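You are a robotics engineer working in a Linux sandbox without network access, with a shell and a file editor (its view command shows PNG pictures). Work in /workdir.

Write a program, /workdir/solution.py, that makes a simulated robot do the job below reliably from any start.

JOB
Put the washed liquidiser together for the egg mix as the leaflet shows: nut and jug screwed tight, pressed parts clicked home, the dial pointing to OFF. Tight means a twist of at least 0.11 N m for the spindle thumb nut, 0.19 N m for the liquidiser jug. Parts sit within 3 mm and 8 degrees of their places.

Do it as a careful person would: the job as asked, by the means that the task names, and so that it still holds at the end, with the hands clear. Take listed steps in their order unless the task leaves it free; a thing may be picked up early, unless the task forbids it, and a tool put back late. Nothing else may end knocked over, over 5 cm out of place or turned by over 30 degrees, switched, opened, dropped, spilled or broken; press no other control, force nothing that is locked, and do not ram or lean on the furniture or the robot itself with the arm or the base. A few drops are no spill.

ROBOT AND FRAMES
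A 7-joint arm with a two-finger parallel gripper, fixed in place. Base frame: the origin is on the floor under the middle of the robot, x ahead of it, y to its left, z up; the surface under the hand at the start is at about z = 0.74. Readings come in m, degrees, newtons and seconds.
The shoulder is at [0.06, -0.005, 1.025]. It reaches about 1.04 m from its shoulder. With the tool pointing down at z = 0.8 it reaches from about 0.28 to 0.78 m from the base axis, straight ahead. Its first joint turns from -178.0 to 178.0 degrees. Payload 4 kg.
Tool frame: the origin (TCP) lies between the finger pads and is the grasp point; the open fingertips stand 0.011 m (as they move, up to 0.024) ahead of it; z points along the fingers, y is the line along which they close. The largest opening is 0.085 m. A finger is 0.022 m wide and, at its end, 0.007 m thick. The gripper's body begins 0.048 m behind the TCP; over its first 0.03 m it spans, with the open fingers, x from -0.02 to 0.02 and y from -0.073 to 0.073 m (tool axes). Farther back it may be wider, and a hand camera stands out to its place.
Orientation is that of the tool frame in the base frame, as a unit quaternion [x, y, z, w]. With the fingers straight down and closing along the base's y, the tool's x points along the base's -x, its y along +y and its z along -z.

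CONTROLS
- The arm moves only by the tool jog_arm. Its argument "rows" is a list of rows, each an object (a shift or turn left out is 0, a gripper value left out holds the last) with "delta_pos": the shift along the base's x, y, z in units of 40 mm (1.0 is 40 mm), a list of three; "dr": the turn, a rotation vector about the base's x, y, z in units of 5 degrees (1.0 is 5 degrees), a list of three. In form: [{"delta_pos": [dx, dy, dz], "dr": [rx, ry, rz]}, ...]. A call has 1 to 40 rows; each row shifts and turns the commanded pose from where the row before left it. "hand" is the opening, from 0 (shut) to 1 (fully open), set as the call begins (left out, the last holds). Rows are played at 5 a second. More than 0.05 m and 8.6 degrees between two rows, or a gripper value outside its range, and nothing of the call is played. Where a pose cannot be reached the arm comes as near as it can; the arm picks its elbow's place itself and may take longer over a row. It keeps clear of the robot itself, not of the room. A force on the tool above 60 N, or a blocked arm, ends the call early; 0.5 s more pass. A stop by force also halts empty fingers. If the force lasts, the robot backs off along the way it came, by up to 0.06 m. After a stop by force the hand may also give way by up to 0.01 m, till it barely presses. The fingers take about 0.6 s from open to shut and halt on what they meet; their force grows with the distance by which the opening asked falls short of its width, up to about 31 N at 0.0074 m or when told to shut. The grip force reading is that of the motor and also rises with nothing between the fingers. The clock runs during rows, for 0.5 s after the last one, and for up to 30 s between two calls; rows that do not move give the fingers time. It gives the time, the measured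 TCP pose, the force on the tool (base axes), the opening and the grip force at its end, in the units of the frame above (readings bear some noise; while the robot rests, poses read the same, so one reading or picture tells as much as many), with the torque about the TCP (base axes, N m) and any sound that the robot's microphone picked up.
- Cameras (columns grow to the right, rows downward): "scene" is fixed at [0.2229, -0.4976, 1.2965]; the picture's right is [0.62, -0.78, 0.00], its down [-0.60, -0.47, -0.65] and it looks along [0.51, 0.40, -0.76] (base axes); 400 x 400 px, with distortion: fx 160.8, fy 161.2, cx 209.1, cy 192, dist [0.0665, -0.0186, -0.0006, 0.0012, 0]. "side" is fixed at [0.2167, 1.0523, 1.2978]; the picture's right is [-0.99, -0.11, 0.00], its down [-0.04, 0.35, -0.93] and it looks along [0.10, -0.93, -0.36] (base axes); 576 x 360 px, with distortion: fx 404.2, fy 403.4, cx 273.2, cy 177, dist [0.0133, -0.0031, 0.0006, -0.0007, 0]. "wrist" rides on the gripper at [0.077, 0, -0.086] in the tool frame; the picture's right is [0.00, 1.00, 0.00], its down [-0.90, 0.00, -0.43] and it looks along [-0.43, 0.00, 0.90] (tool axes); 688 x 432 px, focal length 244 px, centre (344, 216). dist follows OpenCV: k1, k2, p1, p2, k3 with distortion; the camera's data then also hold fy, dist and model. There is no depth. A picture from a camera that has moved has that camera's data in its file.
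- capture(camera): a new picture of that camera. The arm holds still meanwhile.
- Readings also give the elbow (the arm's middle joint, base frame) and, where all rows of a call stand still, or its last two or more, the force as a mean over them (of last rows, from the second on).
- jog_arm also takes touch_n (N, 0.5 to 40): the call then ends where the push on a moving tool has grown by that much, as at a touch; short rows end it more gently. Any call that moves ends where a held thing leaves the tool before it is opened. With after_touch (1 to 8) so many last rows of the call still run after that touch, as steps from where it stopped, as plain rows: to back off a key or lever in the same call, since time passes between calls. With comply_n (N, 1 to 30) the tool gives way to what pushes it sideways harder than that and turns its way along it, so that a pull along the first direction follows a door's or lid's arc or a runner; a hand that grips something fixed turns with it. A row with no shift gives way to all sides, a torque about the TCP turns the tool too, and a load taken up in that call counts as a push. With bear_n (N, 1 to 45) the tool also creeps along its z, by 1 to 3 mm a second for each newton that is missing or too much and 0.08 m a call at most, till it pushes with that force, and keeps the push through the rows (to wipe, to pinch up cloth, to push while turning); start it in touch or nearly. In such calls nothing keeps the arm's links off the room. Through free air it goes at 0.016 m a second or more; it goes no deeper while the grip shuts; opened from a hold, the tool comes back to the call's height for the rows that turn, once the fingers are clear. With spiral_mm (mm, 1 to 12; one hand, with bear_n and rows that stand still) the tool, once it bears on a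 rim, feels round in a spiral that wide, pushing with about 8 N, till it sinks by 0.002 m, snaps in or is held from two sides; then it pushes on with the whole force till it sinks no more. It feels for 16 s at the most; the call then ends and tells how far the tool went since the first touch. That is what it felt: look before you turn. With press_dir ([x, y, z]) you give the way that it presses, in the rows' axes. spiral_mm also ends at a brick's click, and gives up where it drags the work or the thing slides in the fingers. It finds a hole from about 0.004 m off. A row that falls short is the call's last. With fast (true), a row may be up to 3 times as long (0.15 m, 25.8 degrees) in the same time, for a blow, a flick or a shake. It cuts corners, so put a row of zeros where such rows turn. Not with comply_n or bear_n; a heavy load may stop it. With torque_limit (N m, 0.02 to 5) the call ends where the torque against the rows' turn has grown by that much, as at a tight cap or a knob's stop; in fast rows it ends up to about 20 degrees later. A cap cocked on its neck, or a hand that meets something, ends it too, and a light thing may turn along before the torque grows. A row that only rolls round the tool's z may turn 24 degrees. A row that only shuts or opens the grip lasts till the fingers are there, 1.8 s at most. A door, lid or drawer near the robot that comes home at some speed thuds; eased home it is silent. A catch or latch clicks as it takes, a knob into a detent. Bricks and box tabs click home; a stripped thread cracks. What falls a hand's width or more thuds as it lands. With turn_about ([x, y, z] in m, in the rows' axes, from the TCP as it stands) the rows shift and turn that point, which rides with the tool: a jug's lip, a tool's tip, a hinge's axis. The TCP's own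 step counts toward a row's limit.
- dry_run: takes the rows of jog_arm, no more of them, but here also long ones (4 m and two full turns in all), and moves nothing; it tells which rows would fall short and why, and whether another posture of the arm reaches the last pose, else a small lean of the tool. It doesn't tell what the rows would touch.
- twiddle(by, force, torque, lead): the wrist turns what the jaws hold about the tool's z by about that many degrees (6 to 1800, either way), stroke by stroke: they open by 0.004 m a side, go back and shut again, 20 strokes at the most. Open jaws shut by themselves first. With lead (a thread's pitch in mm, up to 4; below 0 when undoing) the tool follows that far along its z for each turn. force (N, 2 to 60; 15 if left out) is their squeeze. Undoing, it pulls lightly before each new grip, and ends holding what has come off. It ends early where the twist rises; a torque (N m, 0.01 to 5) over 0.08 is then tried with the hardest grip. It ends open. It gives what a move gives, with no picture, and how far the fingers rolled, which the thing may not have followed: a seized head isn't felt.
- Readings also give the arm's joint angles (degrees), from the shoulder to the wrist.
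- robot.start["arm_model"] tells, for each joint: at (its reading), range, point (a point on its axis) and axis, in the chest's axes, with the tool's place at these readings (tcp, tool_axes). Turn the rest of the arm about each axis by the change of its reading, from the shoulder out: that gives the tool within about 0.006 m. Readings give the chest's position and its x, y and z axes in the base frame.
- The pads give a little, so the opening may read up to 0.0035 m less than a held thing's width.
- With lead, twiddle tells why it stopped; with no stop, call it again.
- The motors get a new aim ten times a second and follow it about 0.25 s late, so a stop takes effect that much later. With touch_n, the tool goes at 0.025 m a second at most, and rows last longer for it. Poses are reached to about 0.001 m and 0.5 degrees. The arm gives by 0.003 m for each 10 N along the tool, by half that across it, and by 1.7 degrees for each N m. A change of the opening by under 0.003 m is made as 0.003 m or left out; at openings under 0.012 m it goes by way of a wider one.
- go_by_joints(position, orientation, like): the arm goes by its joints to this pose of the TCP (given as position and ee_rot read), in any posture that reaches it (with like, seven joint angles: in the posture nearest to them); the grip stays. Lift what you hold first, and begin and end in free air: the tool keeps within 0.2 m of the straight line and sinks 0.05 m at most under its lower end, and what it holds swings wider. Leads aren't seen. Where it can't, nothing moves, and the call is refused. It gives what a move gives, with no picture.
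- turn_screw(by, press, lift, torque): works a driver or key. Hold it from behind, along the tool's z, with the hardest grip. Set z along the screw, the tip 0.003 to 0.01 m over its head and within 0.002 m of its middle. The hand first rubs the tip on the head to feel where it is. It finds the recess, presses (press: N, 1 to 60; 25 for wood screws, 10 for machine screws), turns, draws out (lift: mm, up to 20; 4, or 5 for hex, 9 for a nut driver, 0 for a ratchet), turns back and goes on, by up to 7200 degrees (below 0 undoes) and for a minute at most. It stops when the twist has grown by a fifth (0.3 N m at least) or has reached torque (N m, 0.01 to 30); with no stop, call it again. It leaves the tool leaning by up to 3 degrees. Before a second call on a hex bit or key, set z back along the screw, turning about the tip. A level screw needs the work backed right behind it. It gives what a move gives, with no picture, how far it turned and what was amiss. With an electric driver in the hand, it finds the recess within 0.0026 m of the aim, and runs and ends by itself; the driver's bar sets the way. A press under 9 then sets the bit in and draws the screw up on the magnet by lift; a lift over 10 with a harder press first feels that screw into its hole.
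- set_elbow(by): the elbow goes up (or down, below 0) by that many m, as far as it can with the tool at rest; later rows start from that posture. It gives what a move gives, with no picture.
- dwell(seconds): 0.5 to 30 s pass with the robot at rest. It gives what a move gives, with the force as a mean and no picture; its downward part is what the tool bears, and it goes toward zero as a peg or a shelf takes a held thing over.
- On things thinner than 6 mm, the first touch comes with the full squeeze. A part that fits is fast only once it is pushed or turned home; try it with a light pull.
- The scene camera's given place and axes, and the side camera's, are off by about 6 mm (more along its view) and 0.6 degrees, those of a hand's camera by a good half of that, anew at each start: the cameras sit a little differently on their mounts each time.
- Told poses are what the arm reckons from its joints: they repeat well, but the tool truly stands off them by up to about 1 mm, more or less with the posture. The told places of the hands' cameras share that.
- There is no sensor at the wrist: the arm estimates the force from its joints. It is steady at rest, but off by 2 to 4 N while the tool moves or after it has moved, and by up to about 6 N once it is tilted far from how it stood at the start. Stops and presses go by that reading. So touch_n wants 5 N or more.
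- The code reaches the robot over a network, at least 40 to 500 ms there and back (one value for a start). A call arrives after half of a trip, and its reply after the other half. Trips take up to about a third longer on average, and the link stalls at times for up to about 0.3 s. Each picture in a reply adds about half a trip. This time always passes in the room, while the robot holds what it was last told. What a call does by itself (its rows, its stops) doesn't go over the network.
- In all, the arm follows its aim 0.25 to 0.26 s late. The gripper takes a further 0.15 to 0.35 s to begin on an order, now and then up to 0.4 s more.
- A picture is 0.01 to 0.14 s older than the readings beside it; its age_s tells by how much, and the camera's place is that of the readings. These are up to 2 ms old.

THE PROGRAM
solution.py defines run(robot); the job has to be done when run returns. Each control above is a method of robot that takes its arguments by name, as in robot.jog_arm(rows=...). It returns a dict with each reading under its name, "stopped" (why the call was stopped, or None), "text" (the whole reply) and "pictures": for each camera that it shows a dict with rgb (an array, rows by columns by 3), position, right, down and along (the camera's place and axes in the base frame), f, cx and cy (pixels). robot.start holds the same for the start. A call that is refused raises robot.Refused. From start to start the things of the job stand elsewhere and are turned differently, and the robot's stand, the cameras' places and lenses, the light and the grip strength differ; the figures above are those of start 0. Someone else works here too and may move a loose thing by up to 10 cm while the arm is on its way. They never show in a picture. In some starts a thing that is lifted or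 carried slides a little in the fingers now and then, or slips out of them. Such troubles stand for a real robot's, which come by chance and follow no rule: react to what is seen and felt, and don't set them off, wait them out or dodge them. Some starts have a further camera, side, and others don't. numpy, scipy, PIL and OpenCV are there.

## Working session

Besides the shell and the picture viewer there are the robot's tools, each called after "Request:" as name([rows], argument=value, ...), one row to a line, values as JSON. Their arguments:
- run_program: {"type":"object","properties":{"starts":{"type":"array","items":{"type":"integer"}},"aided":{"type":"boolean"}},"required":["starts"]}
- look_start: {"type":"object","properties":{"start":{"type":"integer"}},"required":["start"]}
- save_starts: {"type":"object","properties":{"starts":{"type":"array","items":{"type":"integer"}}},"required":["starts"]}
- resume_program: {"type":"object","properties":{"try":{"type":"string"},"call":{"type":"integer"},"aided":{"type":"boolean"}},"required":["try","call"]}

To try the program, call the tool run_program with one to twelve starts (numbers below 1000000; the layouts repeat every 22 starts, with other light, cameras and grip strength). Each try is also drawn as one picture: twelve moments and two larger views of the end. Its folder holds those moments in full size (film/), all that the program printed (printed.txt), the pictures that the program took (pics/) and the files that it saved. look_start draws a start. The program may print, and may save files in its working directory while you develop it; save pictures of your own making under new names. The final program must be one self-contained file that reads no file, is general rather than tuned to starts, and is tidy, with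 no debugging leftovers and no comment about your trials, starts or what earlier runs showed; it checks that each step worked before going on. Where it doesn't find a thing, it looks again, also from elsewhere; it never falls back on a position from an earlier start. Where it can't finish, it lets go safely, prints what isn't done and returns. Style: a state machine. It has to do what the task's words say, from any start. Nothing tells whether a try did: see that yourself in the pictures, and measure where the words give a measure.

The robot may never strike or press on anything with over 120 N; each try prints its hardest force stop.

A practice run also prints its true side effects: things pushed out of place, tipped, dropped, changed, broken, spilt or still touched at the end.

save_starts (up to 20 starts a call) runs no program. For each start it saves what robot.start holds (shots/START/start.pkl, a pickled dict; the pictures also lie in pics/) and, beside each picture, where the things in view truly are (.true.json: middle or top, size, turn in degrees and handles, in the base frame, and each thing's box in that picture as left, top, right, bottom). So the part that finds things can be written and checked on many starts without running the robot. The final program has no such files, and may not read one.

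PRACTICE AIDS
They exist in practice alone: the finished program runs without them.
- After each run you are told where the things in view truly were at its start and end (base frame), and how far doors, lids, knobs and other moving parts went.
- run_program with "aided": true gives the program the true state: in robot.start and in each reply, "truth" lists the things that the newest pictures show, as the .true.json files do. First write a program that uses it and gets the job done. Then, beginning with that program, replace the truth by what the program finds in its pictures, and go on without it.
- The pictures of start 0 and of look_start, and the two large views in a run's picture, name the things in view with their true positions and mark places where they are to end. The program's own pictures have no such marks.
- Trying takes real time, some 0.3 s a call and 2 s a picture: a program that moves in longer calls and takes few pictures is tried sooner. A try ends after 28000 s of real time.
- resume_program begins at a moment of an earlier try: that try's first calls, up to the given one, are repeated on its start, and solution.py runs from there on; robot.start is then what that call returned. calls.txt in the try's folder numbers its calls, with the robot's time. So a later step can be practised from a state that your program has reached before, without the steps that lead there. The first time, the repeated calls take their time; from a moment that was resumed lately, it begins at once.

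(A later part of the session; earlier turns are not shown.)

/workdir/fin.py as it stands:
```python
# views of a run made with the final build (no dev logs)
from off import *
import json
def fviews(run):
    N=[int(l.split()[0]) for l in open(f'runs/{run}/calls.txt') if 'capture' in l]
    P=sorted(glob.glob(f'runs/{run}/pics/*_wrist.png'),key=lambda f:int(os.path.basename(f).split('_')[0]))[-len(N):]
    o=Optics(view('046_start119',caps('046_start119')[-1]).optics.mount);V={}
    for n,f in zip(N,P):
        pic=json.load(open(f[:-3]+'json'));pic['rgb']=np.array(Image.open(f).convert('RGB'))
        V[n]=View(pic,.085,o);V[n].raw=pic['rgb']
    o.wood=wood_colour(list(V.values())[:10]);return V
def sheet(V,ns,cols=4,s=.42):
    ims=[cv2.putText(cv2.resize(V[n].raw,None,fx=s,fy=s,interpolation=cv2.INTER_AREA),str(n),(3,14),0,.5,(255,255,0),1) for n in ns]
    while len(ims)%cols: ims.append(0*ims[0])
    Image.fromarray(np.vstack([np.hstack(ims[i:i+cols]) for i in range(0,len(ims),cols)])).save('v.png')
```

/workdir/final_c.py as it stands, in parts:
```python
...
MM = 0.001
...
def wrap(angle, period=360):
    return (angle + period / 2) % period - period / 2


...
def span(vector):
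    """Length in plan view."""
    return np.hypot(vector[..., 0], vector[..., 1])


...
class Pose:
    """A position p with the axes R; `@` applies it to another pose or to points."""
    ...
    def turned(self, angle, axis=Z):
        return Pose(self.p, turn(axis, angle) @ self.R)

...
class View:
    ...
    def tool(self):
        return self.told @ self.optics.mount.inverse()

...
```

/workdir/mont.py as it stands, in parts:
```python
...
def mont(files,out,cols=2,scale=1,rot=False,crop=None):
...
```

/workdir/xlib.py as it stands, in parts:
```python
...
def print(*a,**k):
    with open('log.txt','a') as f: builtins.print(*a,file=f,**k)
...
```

```bash
cd /workdir && cmp solution.py final_c.py; ls runs/054_start2017; cut -d' ' -f4- runs/054_start2017/calls.txt | sort | uniq -c
```

```text
calls.txt
film
film.png
pics
printed.txt
solution.py
     90 capture
     85 go_by_joints
    459 jog_arm
      4 twiddle
```

Request:
run_program(starts=[2024,2025,2026,2027,2028,2029,2030,2031])

```text
start 2024: the program ran to its end; ended at 1539 s after 580 calls; force stops 0; side effects: none; picture: runs/055_start2024/film.png
truly, at the start (base frame, m): liquidiser base middle [0.651, -0.149, 0.798], turned -95.0 degrees; jug collar middle [0.617, 0.131, 0.765], turned 28.0 degrees; seal ring middle [0.484, 0.112, 0.744], turned 72.0 degrees; frothing disc middle [0.602, 0.017, 0.746], turned -67.0 degrees; egg beater star middle [0.723, 0.135, 0.746], turned 140.0 degrees; drive gear middle [0.661, 0.264, 0.746], turned 70.0 degrees; rubber buffer middle [0.709, 0.326, 0.746], turned 128.0 degrees; rubber buffer middle [0.476, 0.222, 0.746], turned 9.0 degrees; rubber buffer middle [0.507, 0.257, 0.746], turned -62.0 degrees; rubber buffer middle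 [0.472, 0.307, 0.746], turned -63.0 degrees; spindle thumb nut middle [0.57, 0.238, 0.748], turned -95.0 degrees; liquidiser jug middle [0.722, -0.325, 0.806], turned 7.0 degrees; jug lid middle [0.551, -0.557, 0.754], turned 31.0 degrees; filler stopper middle [0.781, -0.454, 0.752], turned -66.0 degrees; speed dial middle [0.425, -0.32, 0.749], turned 84.0 degrees; pulse button middle [0.476, -0.097, 0.747], turned 73.0 degrees
truly, at the end (base frame, m): liquidiser base middle [0.651, -0.149, 0.798], turned -95.0 degrees; jug collar middle [0.682, -0.15, 0.863], turned 84.0 degrees; seal ring middle [0.682, -0.151, 0.847], turned 41.0 degrees; frothing disc middle [0.683, -0.15, 0.857], turned -82.0 degrees; egg beater star middle [0.682, -0.151, 0.87], turned 85.0 degrees; spindle thumb nut middle [0.682, -0.15, 0.885], turned -86.0 degrees; liquidiser jug middle [0.68, -0.168, 0.918], turned -95.0 degrees; jug lid middle [0.682, -0.15, 0.99], turned 64.0 degrees; filler stopper middle [0.682, -0.15, 1.007], turned -87.0 degrees; speed dial middle [0.585, -0.124, 0.793], turned -95.0 degrees; pulse button middle [0.58, -0.174, 0.792], turned 71.0 degrees
The liquidiser is put together.

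start 2025: the program ran to its end; ended at 1459 s after 514 calls; force stops 0; side effects: none; picture: runs/055_start2025/film.png
truly, at the start (base frame, m): liquidiser base middle [0.57, -0.149, 0.798], turned -86.0 degrees; jug collar middle [0.667, 0.203, 0.765], turned 43.0 degrees; seal ring middle [0.296, 0.122, 0.744], turned -3.0 degrees; frothing disc middle [0.627, 0.027, 0.746], turned 140.0 degrees; egg beater star middle [0.559, 0.238, 0.746], turned -134.0 degrees; drive gear middle [0.736, -0.057, 0.746], turned -156.0 degrees; rubber buffer middle [0.411, 0.08, 0.746], turned 119.0 degrees; rubber buffer middle [0.469, 0.112, 0.746], turned 83.0 degrees; rubber buffer middle [0.568, 0.119, 0.746], turned 86.0 degrees; rubber buffer middle [0.445, -0.052, 0.746], turned -114.0 degrees; spindle thumb nut middle [0.542, -0.002, 0.748], turned -108.0 degrees; liquidiser jug middle [0.663, -0.337, 0.806], turned -178.0 degrees; jug lid middle [0.415, -0.402, 0.754], turned 17.0 degrees; filler stopper middle [0.765, -0.217, 0.752], turned 37.0 degrees; speed dial middle [0.62, -0.043, 0.749], turned 1.0 degrees; pulse button middle [0.527, 0.093, 0.747], turned -171.0 degrees
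truly, at the end (base frame, m): liquidiser base middle [0.57, -0.148, 0.798], turned -87.0 degrees; jug collar middle [0.601, -0.144, 0.863], turned 93.0 degrees; seal ring middle [0.601, -0.146, 0.847], turned -43.0 degrees; frothing disc middle [0.601, -0.145, 0.857], turned 118.0 degrees; egg beater star middle [0.601, -0.145, 0.87], turned -148.0 degrees; drive gear middle [0.601, -0.146, 0.831], turned -143.0 degrees; rubber buffer middle [0.579, -0.17, 0.832], turned 15.0 degrees; rubber buffer middle [0.622, -0.122, 0.832], turned -23.0 degrees; rubber buffer middle [0.576, -0.124, 0.832], turned -11.0 degrees; spindle thumb nut middle [0.601, -0.144, 0.885], turned -65.0 degrees; liquidiser jug middle [0.601, -0.162, 0.918], turned -90.0 degrees; jug lid middle [0.601, -0.144, 0.99], turned 47.0 degrees; filler stopper middle [0.601, -0.144, 1.007], turned 35.0 degrees; speed dial middle [0.501, -0.133, 0.793], turned -87.0 degrees; pulse button middle [0.504, -0.183, 0.792], turned 166.0 degrees
The liquidiser is put together.

start 2026: the program ran to its end; ended at 1629 s after 608 calls; force stops 0; side effects: none; picture: runs/055_start2026/film.png
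truly, at the start (base frame, m): liquidiser base middle [0.645, -0.177, 0.798], turned -98.0 degrees; jug collar middle [0.6, 0.165, 0.765], turned 44.0 degrees; seal ring middle [0.609, 0.322, 0.744], turned 107.0 degrees; frothing disc middle [0.594, 0.037, 0.746], turned 39.0 degrees; egg beater star middle [0.68, 0.417, 0.746], turned 62.0 degrees; drive gear middle [0.712, -0.045, 0.746], turned -129.0 degrees; rubber buffer middle [0.585, -0.042, 0.746], turned -148.0 degrees; rubber buffer middle [0.758, -0.072, 0.746], turned -24.0 degrees; rubber buffer middle [0.531, 0.305, 0.746], turned 178.0 degrees; rubber buffer middle [0.724, 0.141, 0.746], turned -177.0 degrees; spindle thumb nut middle [0.783, 0.325, 0.748], turned -159.0 degrees; liquidiser jug middle [0.704, -0.345, 0.806], turned -94.0 degrees; jug lid middle [0.435, -0.57, 0.754], turned 165.0 degrees; filler stopper middle [0.838, -0.183, 0.752], turned 32.0 degrees; speed dial middle [0.437, -0.272, 0.749], turned 73.0 degrees; pulse button middle [0.384, -0.321, 0.747], turned 104.0 degrees
truly, at the end (base frame, m): liquidiser base middle [0.645, -0.177, 0.798], turned -98.0 degrees; jug collar middle [0.676, -0.18, 0.863], turned 81.0 degrees; seal ring middle [0.676, -0.18, 0.847], turned 63.0 degrees; frothing disc middle [0.676, -0.181, 0.857], turned 21.0 degrees; egg beater star middle [0.675, -0.18, 0.87], turned 20.0 degrees; spindle thumb nut middle [0.676, -0.18, 0.885], turned -139.0 degrees; liquidiser jug middle [0.673, -0.198, 0.918], turned -97.0 degrees; jug lid middle [0.676, -0.18, 0.99], turned -161.0 degrees; filler stopper middle [0.676, -0.18, 1.007], turned 31.0 degrees; speed dial middle [0.58, -0.148, 0.793], turned -98.0 degrees
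The liquidiser is put together.

start 2027: the program ran to its end; ended at 1552 s after 550 calls; force stops 0; side effects: none; picture: runs/055_start2027/film.png
truly, at the start (base frame, m): liquidiser base middle [0.477, -0.225, 0.798], turned -102.0 degrees; jug collar middle [0.556, 0.191, 0.765], turned 174.0 degrees; seal ring middle [0.663, 0.17, 0.744], turned -97.0 degrees; frothing disc middle [0.394, 0.091, 0.746], turned -81.0 degrees; egg beater star middle [0.721, 0.406, 0.746], turned 91.0 degrees; drive gear middle [0.611, -0.061, 0.746], turned 35.0 degrees; rubber buffer middle [0.389, 0.201, 0.746], turned 135.0 degrees; rubber buffer middle [0.609, 0.258, 0.746], turned 49.0 degrees; rubber buffer middle [0.418, 0.33, 0.746], turned 155.0 degrees; rubber buffer middle [0.54, -0.032, 0.746], turned -123.0 degrees; spindle thumb nut middle [0.684, 0.314, 0.748], turned -105.0 degrees; liquidiser jug middle [0.746, -0.275, 0.806], turned 62.0 degrees; jug lid middle [0.542, -0.417, 0.754], turned 111.0 degrees; filler stopper middle [0.616, -0.525, 0.752], turned -75.0 degrees; speed dial middle [0.654, -0.156, 0.749], turned 30.0 degrees
truly, at the end (base frame, m): liquidiser base middle [0.477, -0.225, 0.798], turned -102.0 degrees; jug collar middle [0.508, -0.23, 0.863], turned 77.0 degrees; seal ring middle [0.508, -0.23, 0.847], turned -141.0 degrees; frothing disc middle [0.508, -0.229, 0.857], turned -120.0 degrees; egg beater star middle [0.508, -0.229, 0.87], turned 17.0 degrees; drive gear middle [0.507, -0.231, 0.831], turned 23.0 degrees; spindle thumb nut middle [0.508, -0.23, 0.885], turned -106.0 degrees; liquidiser jug middle [0.504, -0.247, 0.918], turned -102.0 degrees; jug lid middle [0.508, -0.23, 0.99],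 turned 124.0 degrees; filler stopper middle [0.508, -0.23, 1.007], turned -57.0 degrees; speed dial middle [0.414, -0.192, 0.793], turned -102.0 degrees; pulse button middle [0.404, -0.241, 0.792], turned 179.0 degrees
The liquidiser is put together.

start 2028: the program ran to its end; ended at 1578 s after 548 calls; force stops 0; side effects: none; picture: runs/055_start2028/film.png
truly, at the start (base frame, m): liquidiser base middle [0.604, -0.174, 0.798], turned 101.0 degrees; jug collar middle [0.724, 0.16, 0.765], turned -38.0 degrees; seal ring middle [0.485, 0.264, 0.744], turned -98.0 degrees; frothing disc middle [0.601, 0.028, 0.746], turned -56.0 degrees; egg beater star middle [0.405, 0.108, 0.746], turned -158.0 degrees; drive gear middle [0.592, 0.293, 0.746], turned -156.0 degrees; rubber buffer middle [0.731, -0.008, 0.746], turned -58.0 degrees; rubber buffer middle [0.584, -0.052, 0.746], turned -66.0 degrees; rubber buffer middle [0.55, 0.168, 0.746], turned -34.0 degrees; rubber buffer middle [0.63, 0.33, 0.746], turned -85.0 degrees; spindle thumb nut middle [0.497, -0.047, 0.748], turned 160.0 degrees; liquidiser jug middle [0.824, -0.416, 0.806], turned 110.0 degrees; jug lid middle [0.558, -0.462, 0.754], turned 89.0 degrees; filler stopper middle [0.525, -0.302, 0.752], turned 30.0 degrees; speed dial middle [0.768, -0.118, 0.749], turned 147.0 degrees; pulse button middle [0.707, -0.291, 0.747], turned -171.0 degrees
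truly, at the end (base frame, m): liquidiser base middle [0.604, -0.174, 0.798], turned 101.0 degrees; jug collar middle [0.575, -0.182, 0.863], turned -79.0 degrees; seal ring middle [0.575, -0.183, 0.847], turned -153.0 degrees; frothing disc middle [0.575, -0.183, 0.857], turned -87.0 degrees; egg beater star middle [0.575, -0.182, 0.87], turned 160.0 degrees; drive gear middle [0.574, -0.18, 0.831], turned -172.0 degrees; spindle thumb nut middle [0.575, -0.182, 0.885], turned -164.0 degrees; liquidiser jug middle [0.572, -0.164, 0.918], turned 99.0 degrees; jug lid middle [0.575, -0.182, 0.99], turned 111.0 degrees; filler stopper middle [0.575, -0.182, 1.007], turned 108.0 degrees; speed dial middle [0.675, -0.179, 0.793], turned 101.0 degrees; pulse button middle [0.665, -0.13, 0.792], turned -173.0 degrees
The liquidiser is put together.

start 2029: the program ran to its end; ended at 1632 s after 581 calls; force stops 0; side effects: none; picture: runs/055_start2029/film.png
truly, at the start (base frame, m): liquidiser base middle [0.597, -0.141, 0.798], turned -86.0 degrees; jug collar middle [0.565, 0.282, 0.765], turned -49.0 degrees; seal ring middle [0.649, 0.485, 0.744], turned 67.0 degrees; frothing disc middle [0.524, 0.092, 0.746], turned 22.0 degrees; egg beater star middle [0.693, 0.018, 0.746], turned -131.0 degrees; drive gear middle [0.462, -0.023, 0.746], turned -120.0 degrees; rubber buffer middle [0.449, 0.043, 0.746], turned 54.0 degrees; rubber buffer middle [0.335, 0.227, 0.746], turned -79.0 degrees; rubber buffer middle [0.594, 0.083, 0.746], turned 19.0 degrees; rubber buffer middle [0.67, 0.21, 0.746], turned -176.0 degrees; spindle thumb nut middle [0.473, 0.418, 0.748], turned -90.0 degrees; liquidiser jug middle [0.6, -0.337,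 0.806], turned -124.0 degrees; jug lid middle [0.425, -0.505, 0.754], turned 43.0 degrees; filler stopper middle [0.409, -0.017, 0.752], turned 85.0 degrees; speed dial middle [0.439, -0.225, 0.749], turned -106.0 degrees; pulse button middle [0.437, -0.073, 0.747], turned 155.0 degrees
truly, at the end (base frame, m): liquidiser base middle [0.597, -0.141, 0.798], turned -86.0 degrees; jug collar middle [0.629, -0.14, 0.863], turned -86.0 degrees; seal ring middle [0.63, -0.141, 0.847], turned 19.0 degrees; frothing disc middle [0.629, -0.141, 0.857], turned 7.0 degrees; egg beater star middle [0.629, -0.141, 0.87], turned -145.0 degrees; drive gear middle [0.628, -0.139, 0.831], turned -110.0 degrees; rubber buffer middle [0.653, -0.16, 0.832], turned 160.0 degrees; rubber buffer middle [0.65, -0.114, 0.832], turned 76.0 degrees; spindle thumb nut middle [0.629, -0.14, 0.885], turned -110.0 degrees; liquidiser jug middle [0.631, -0.158, 0.918], turned -84.0 degrees; jug lid middle [0.629, -0.14, 0.99], turned 85.0 degrees; filler stopper middle [0.629, -0.14, 1.007], turned 76.0 degrees; speed dial middle [0.528, -0.127, 0.793], turned -85.0 degrees; pulse button middle [0.532, -0.176, 0.792], turned 150.0 degrees
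The liquidiser is put together.

start 2030: the program ran to its end; ended at 1539 s after 601 calls; force stops 0; side effects: none; picture: runs/055_start2030/film.png
truly, at the start (base frame, m): liquidiser base middle [0.571, 0.088, 0.798], turned -10.0 degrees; jug collar middle [0.667, 0.329, 0.765], turned -45.0 degrees; seal ring middle [0.4, 0.23, 0.744], turned 42.0 degrees; frothing disc middle [0.518, 0.456, 0.746], turned 146.0 degrees; egg beater star middle [0.609, 0.585, 0.746], turned 13.0 degrees; drive gear middle [0.711, 0.04, 0.746], turned 26.0 degrees; rubber buffer middle [0.325, 0.337, 0.746], turned 144.0 degrees; rubber buffer middle [0.35, 0.373, 0.746], turned -111.0 degrees; rubber buffer middle [0.721, 0.463, 0.746], turned -117.0 degrees; rubber buffer middle [0.466, 0.239, 0.746], turned 98.0 degrees; spindle thumb nut middle [0.411, 0.377, 0.748], turned 177.0 degrees; liquidiser jug middle [0.644, -0.202, 0.806], turned 6.0 degrees; jug lid middle [0.479, -0.281, 0.754], turned -111.0 degrees; filler stopper middle [0.581, -0.11, 0.752], turned -170.0 degrees; speed dial middle [0.448, -0.067, 0.749], turned 47.0 degrees; pulse button middle [0.693, -0.338, 0.747], turned 76.0 degrees
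truly, at the end (base frame, m): liquidiser base middle [0.571, 0.088, 0.798], turned -10.0 degrees; jug collar middle [0.577, 0.118, 0.863], turned -10.0 degrees; seal ring middle [0.577, 0.118, 0.847], turned 19.0 degrees; frothing disc middle [0.576, 0.119, 0.857], turned 98.0 degrees; egg beater star middle [0.577, 0.119, 0.87], turned -70.0 degrees; spindle thumb nut middle [0.577, 0.118, 0.885], turned -175.0 degrees; liquidiser jug middle [0.594, 0.115, 0.918], turned -9.0 degrees; jug lid middle [0.577, 0.118, 0.99], turned -95.0 degrees; filler stopper middle [0.577, 0.118, 1.007], turned -153.0 degrees; speed dial middle [0.541, 0.025, 0.793], turned -11.0 degrees; pulse button middle [0.59, 0.016, 0.792], turned 165.0 degrees
The liquidiser is put together.

start 2031: the program ran to its end; ended at 1668 s after 619 calls; force stops 0; side effects: none; picture: runs/055_start2031/film.png
truly, at the start (base frame, m): liquidiser base middle [0.349, -0.531, 0.798], turned -154.0 degrees; jug collar middle [0.583, -0.311, 0.765], turned -4.0 degrees; seal ring middle [0.575, -0.088, 0.744], turned -147.0 degrees; frothing disc middle [0.396, -0.241, 0.746], turned 154.0 degrees; egg beater star middle [0.7, -0.197, 0.746], turned -131.0 degrees; drive gear middle [0.409, -0.32, 0.746], turned 109.0 degrees; rubber buffer middle [0.4, -0.404, 0.746], turned 29.0 degrees; rubber buffer middle [0.441, -0.284, 0.746], turned 90.0 degrees; rubber buffer middle [0.447, -0.35, 0.746], turned 98.0 degrees; rubber buffer middle [0.494, -0.116, 0.746], turned 6.0 degrees; spindle thumb nut middle [0.484, -0.436, 0.748], turned -159.0 degrees; liquidiser jug middle [0.421, -0.775, 0.806], turned -141.0 degrees; jug lid middle [0.098, -0.476, 0.754], turned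 99.0 degrees; filler stopper middle [0.231, -0.652, 0.752], turned 97.0 degrees; speed dial middle [0.108, -0.74, 0.749], turned 28.0 degrees; pulse button middle [0.34, -0.728, 0.747], turned -162.0 degrees
truly, at the end (base frame, m): liquidiser base middle [0.349, -0.531, 0.798], turned -154.0 degrees; jug collar middle [0.364, -0.559, 0.863], turned 25.0 degrees; seal ring middle [0.364, -0.559, 0.847], turned 160.0 degrees; frothing disc middle [0.364, -0.559, 0.857], turned 138.0 degrees; egg beater star middle [0.364, -0.56, 0.87], turned -155.0 degrees; liquidiser jug middle [0.348, -0.567, 0.918], turned -153.0 degrees; jug lid middle [0.364, -0.559, 0.99], turned 120.0 degrees; filler stopper middle [0.364, -0.559, 1.007], turned 152.0 degrees; speed dial middle [0.336, -0.462, 0.793], turned -153.0 degrees
The liquidiser is put together.
```

```bash
cd /workdir && python - <<'E'
from fin import *
# base x,y,yaw | collar x,y,yaw | ring x,y | lid x,y | dial x,y,yaw | jug yaw   (true end states as reported)
D={2011:(437,-549,-45,459,-527,135,460,-528,459,-527,376,-583,-45,-44),2017:(430,-512,-127,456,-529,53,456,-529,456,-529,387,-456,-126,-127),
2018:(648,-46,-88,679,-44,92,680,-44,679,-44,579,-30,-87,-86),2019:(428,-494,47,405,-474,-134,406,-473,405,-474,464,-554,48,44),
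2020:(668,-45,-3,670,-14,-4,671,-14,670,-14,646,-112,-3,-4),2021:(575,-156,-169,582,-186,-169,583,-186,582,-186,580,-85,-169,-168),
2022:(472,4,-164,481,-26,-165,481,-26,481,-26,472,74,-164,-165),2023:(425,104,47,402,124,-134,403,123,402,124,461,43,47,45),
2024:(651,-149,-95,682,-150,84,682,-151,682,-150,585,-124,-95,-95),2025:(570,-148,-87,601,-144,93,601,-146,601,-144,501,-133,-87,-90),
2026:(645,-177,-98,676,-180,81,676,-180,676,-180,580,-148,-98,-97),2027:(477,-225,-102,508,-230,77,508,-230,508,-230,414,-192,-102,-102),
2028:(604,-174,101,575,-182,-79,575,-183,575,-182,675,-179,101,99),2029:(597,-141,-86,629,-140,-86,630,-141,629,-140,528,-127,-85,-84),
2030:(571,88,-10,577,118,-10,577,118,577,118,541,25,-11,-9),2031:(349,-531,-154,364,-559,25,364,-559,364,-559,336,-462,-153,-153)}
ends=[];slips=[]
for s,d in D.items():
    B=Pose([d[0],d[1],0]).turned(d[2])@Pose(31*Y);P=lambda i:np.array([d[i],d[i+1],0.])
    run=glob.glob(f'runs/05[45]_start{s}')[0][5:];V=fviews(run);N=list(V)
    odd=[(a,b-a) for a,b in zip(N,N[1:]) if 8<b-a<16 and V[a].tool.p[2]<.9 and span(V[a].tool.p-B.p*MM)>.11 and V[b].tool.p[2]>.93]
    slips+=[(s,V[a],V[a+k]) for a,k in odd]
    print(s,'collar-base %.1f'%span(P(3)-B.p),'yaw',wrap(d[5]-d[2],180),'ring-collar %.1f'%span(P(6)-P(3)),'ring-base %.1f'%span(P(6)-B.p),'lid-collar %.1f'%span(P(8)-P(3)),
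          'dial %.1f'%span(P(10)-B@(-19,-99,0)),'yaw',wrap(d[12]-d[2]),'jug yaw',wrap(d[13]-d[2]),'| cut-short carries',odd)
    im=np.array(Image.open(f'runs/{run}/film.png').convert('RGB'))[600:1000,640:1280]
    ends.append(cv2.putText(im.copy(),str(s),(5,25),0,.9,(255,255,255),2))
mont(ends,'v.png',4,.62)
ims=[cv2.putText(v.raw[40:400,134:554].copy(),str(s),(5,25),0,.9,(255,255,0),2) for s,a,b in slips for v in (a,b)]
if ims: mont(ims,'v2.png',6,.55)
E
```

```text
2011 collar-base 0.1 yaw 0.0 ring-collar 1.4 ring-base 1.4 lid-collar 0.0 dial 0.8 yaw 0.0 jug yaw 1.0 | cut-short carries [(245, 14)]
2017 collar-base 2.1 yaw 0.0 ring-collar 0.0 ring-base 2.1 lid-collar 0.0 dial 0.2 yaw 1.0 jug yaw 0.0 | cut-short carries [(302, 14)]
2018 collar-base 0.9 yaw 0.0 ring-collar 1.0 ring-base 1.4 lid-collar 0.0 dial 0.7 yaw 1.0 jug yaw 2.0 | cut-short carries []
2019 collar-base 1.2 yaw -1.0 ring-collar 1.4 ring-base 0.7 lid-collar 0.0 dial 0.8 yaw 1.0 jug yaw -3.0 | cut-short carries []
2020 collar-base 0.4 yaw -1.0 ring-collar 1.0 ring-base 1.4 lid-collar 0.0 dial 0.5 yaw 0.0 jug yaw -1.0 | cut-short carries []
2021 collar-base 1.2 yaw 0.0 ring-collar 1.0 ring-base 2.1 lid-collar 0.0 dial 0.9 yaw 0.0 jug yaw 1.0 | cut-short carries [(246, 10)]
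2022 collar-base 0.5 yaw -1.0 ring-collar 0.0 ring-base 0.5 lid-collar 0.0 dial 0.8 yaw 0.0 jug yaw -1.0 | cut-short carries []
2023 collar-base 1.2 yaw -1.0 ring-collar 1.4 ring-base 2.2 lid-collar 0.0 dial 1.1 yaw 0.0 jug yaw -2.0 | cut-short carries []
2024 collar-base 1.7 yaw -1.0 ring-collar 1.0 ring-base 0.7 lid-collar 0.0 dial 0.2 yaw 0.0 jug yaw 0.0 | cut-short carries []
2025 collar-base 2.4 yaw 0.0 ring-collar 2.0 ring-base 0.4 lid-collar 0.0 dial 0.4 yaw 0.0 jug yaw -3.0 | cut-short carries []
2026 collar-base 1.3 yaw -1.0 ring-collar 0.0 ring-base 1.3 lid-collar 0.0 dial 0.8 yaw 0.0 jug yaw 1.0 | cut-short carries [(239, 10)]
2027 collar-base 1.6 yaw -1.0 ring-collar 0.0 ring-base 1.6 lid-collar 0.0 dial 0.5 yaw 0.0 jug yaw 0.0 | cut-short carries []
2028 collar-base 2.5 yaw 0.0 ring-collar 1.0 ring-base 3.4 lid-collar 0.0 dial 0.9 yaw 0.0 jug yaw -2.0 | cut-short carries []
2029 collar-base 1.6 yaw 0.0 ring-collar 1.4 ring-base 3.0 lid-collar 0.0 dial 0.3 yaw 1.0 jug yaw 2.0 | cut-short carries [(346, 10), (517, 10)]
2030 collar-base 0.8 yaw 0.0 ring-collar 0.0 ring-base 0.8 lid-collar 0.0 dial 0.8 yaw -1.0 jug yaw 1.0 | cut-short carries [(325, 12)]
2031 collar-base 1.4 yaw -1.0 ring-collar 0.0 ring-base 1.4 lid-collar 0.0 dial 0.5 yaw 1.0 jug yaw 1.0 | cut-short carries []
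```

View /workdir/v.png

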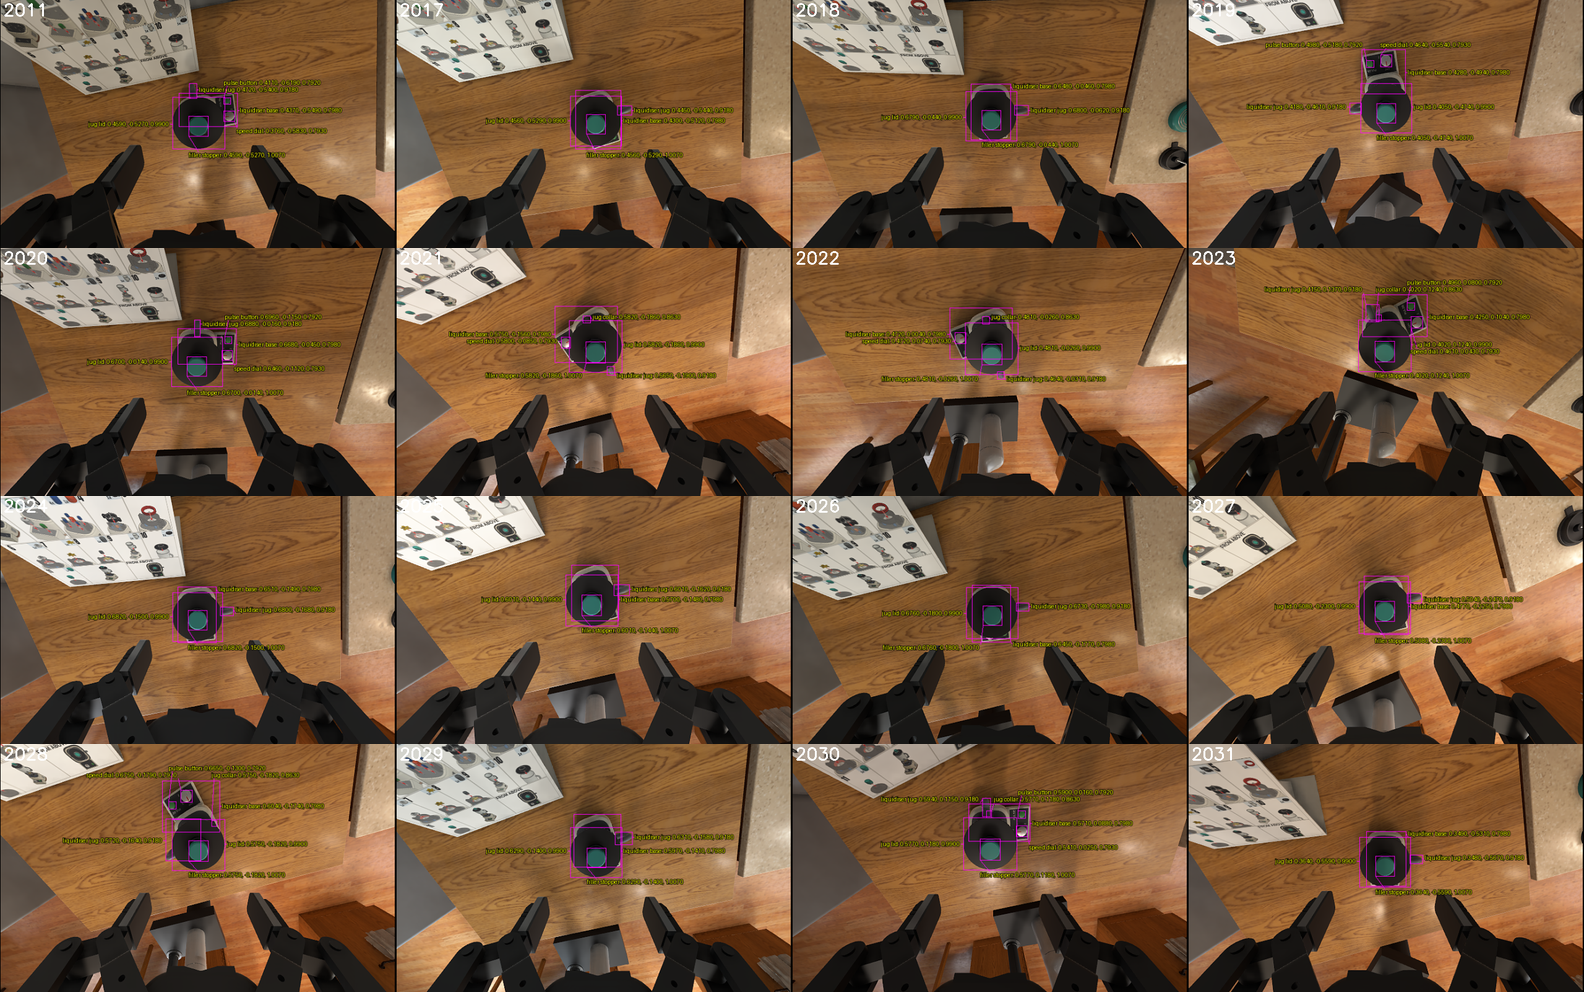

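View /workdir/v2.png

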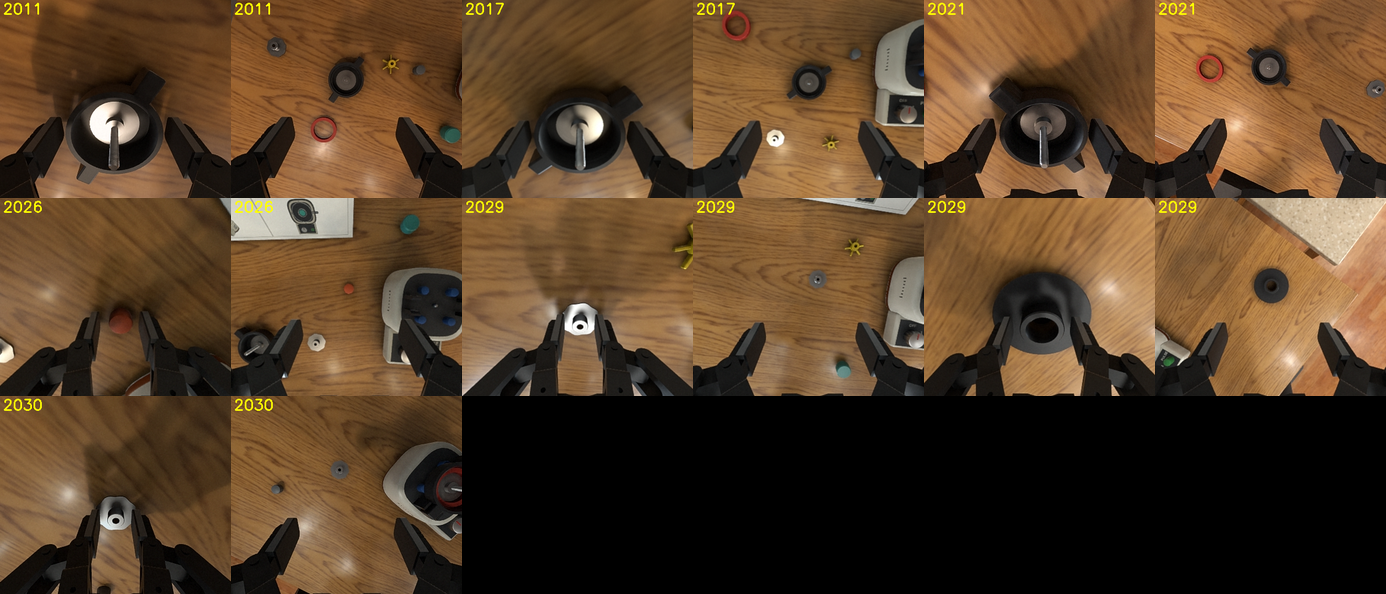

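```bash
cd /workdir && cmp solution.py runs/055_start2031/solution.py && cmp solution.py runs/054_start2017/solution.py && echo same-as-tested && python - <<'E'
import ast,re
s=open('solution.py').read();t=ast.parse(s)
names={n.name for n in ast.walk(t) if isinstance(n,(ast.FunctionDef,ast.ClassDef))}|{n.id for n in ast.walk(t) if isinstance(n,ast.Name) and n.id.isupper()}|{a.asname or a.name for n in ast.walk(t) if isinstance(n,(ast.Import,ast.ImportFrom)) for a in n.names}
print('unused:',[n for n in names if len(re.findall(r'\b'+n+r'\b',s))<2])
E
grep -nE "\bopen\(|pickle|truth|imread|imwrite|TODO|debug|trial|start [0-9]|print\(" solution.py
```

```text
same-as-tested
unused: ['__matmul__']
1680:            print(f'Stopped: {self.trouble}. Not fitted: {", ".join(waiting)}.')
1682:            print('The liquidiser is put together.')
```

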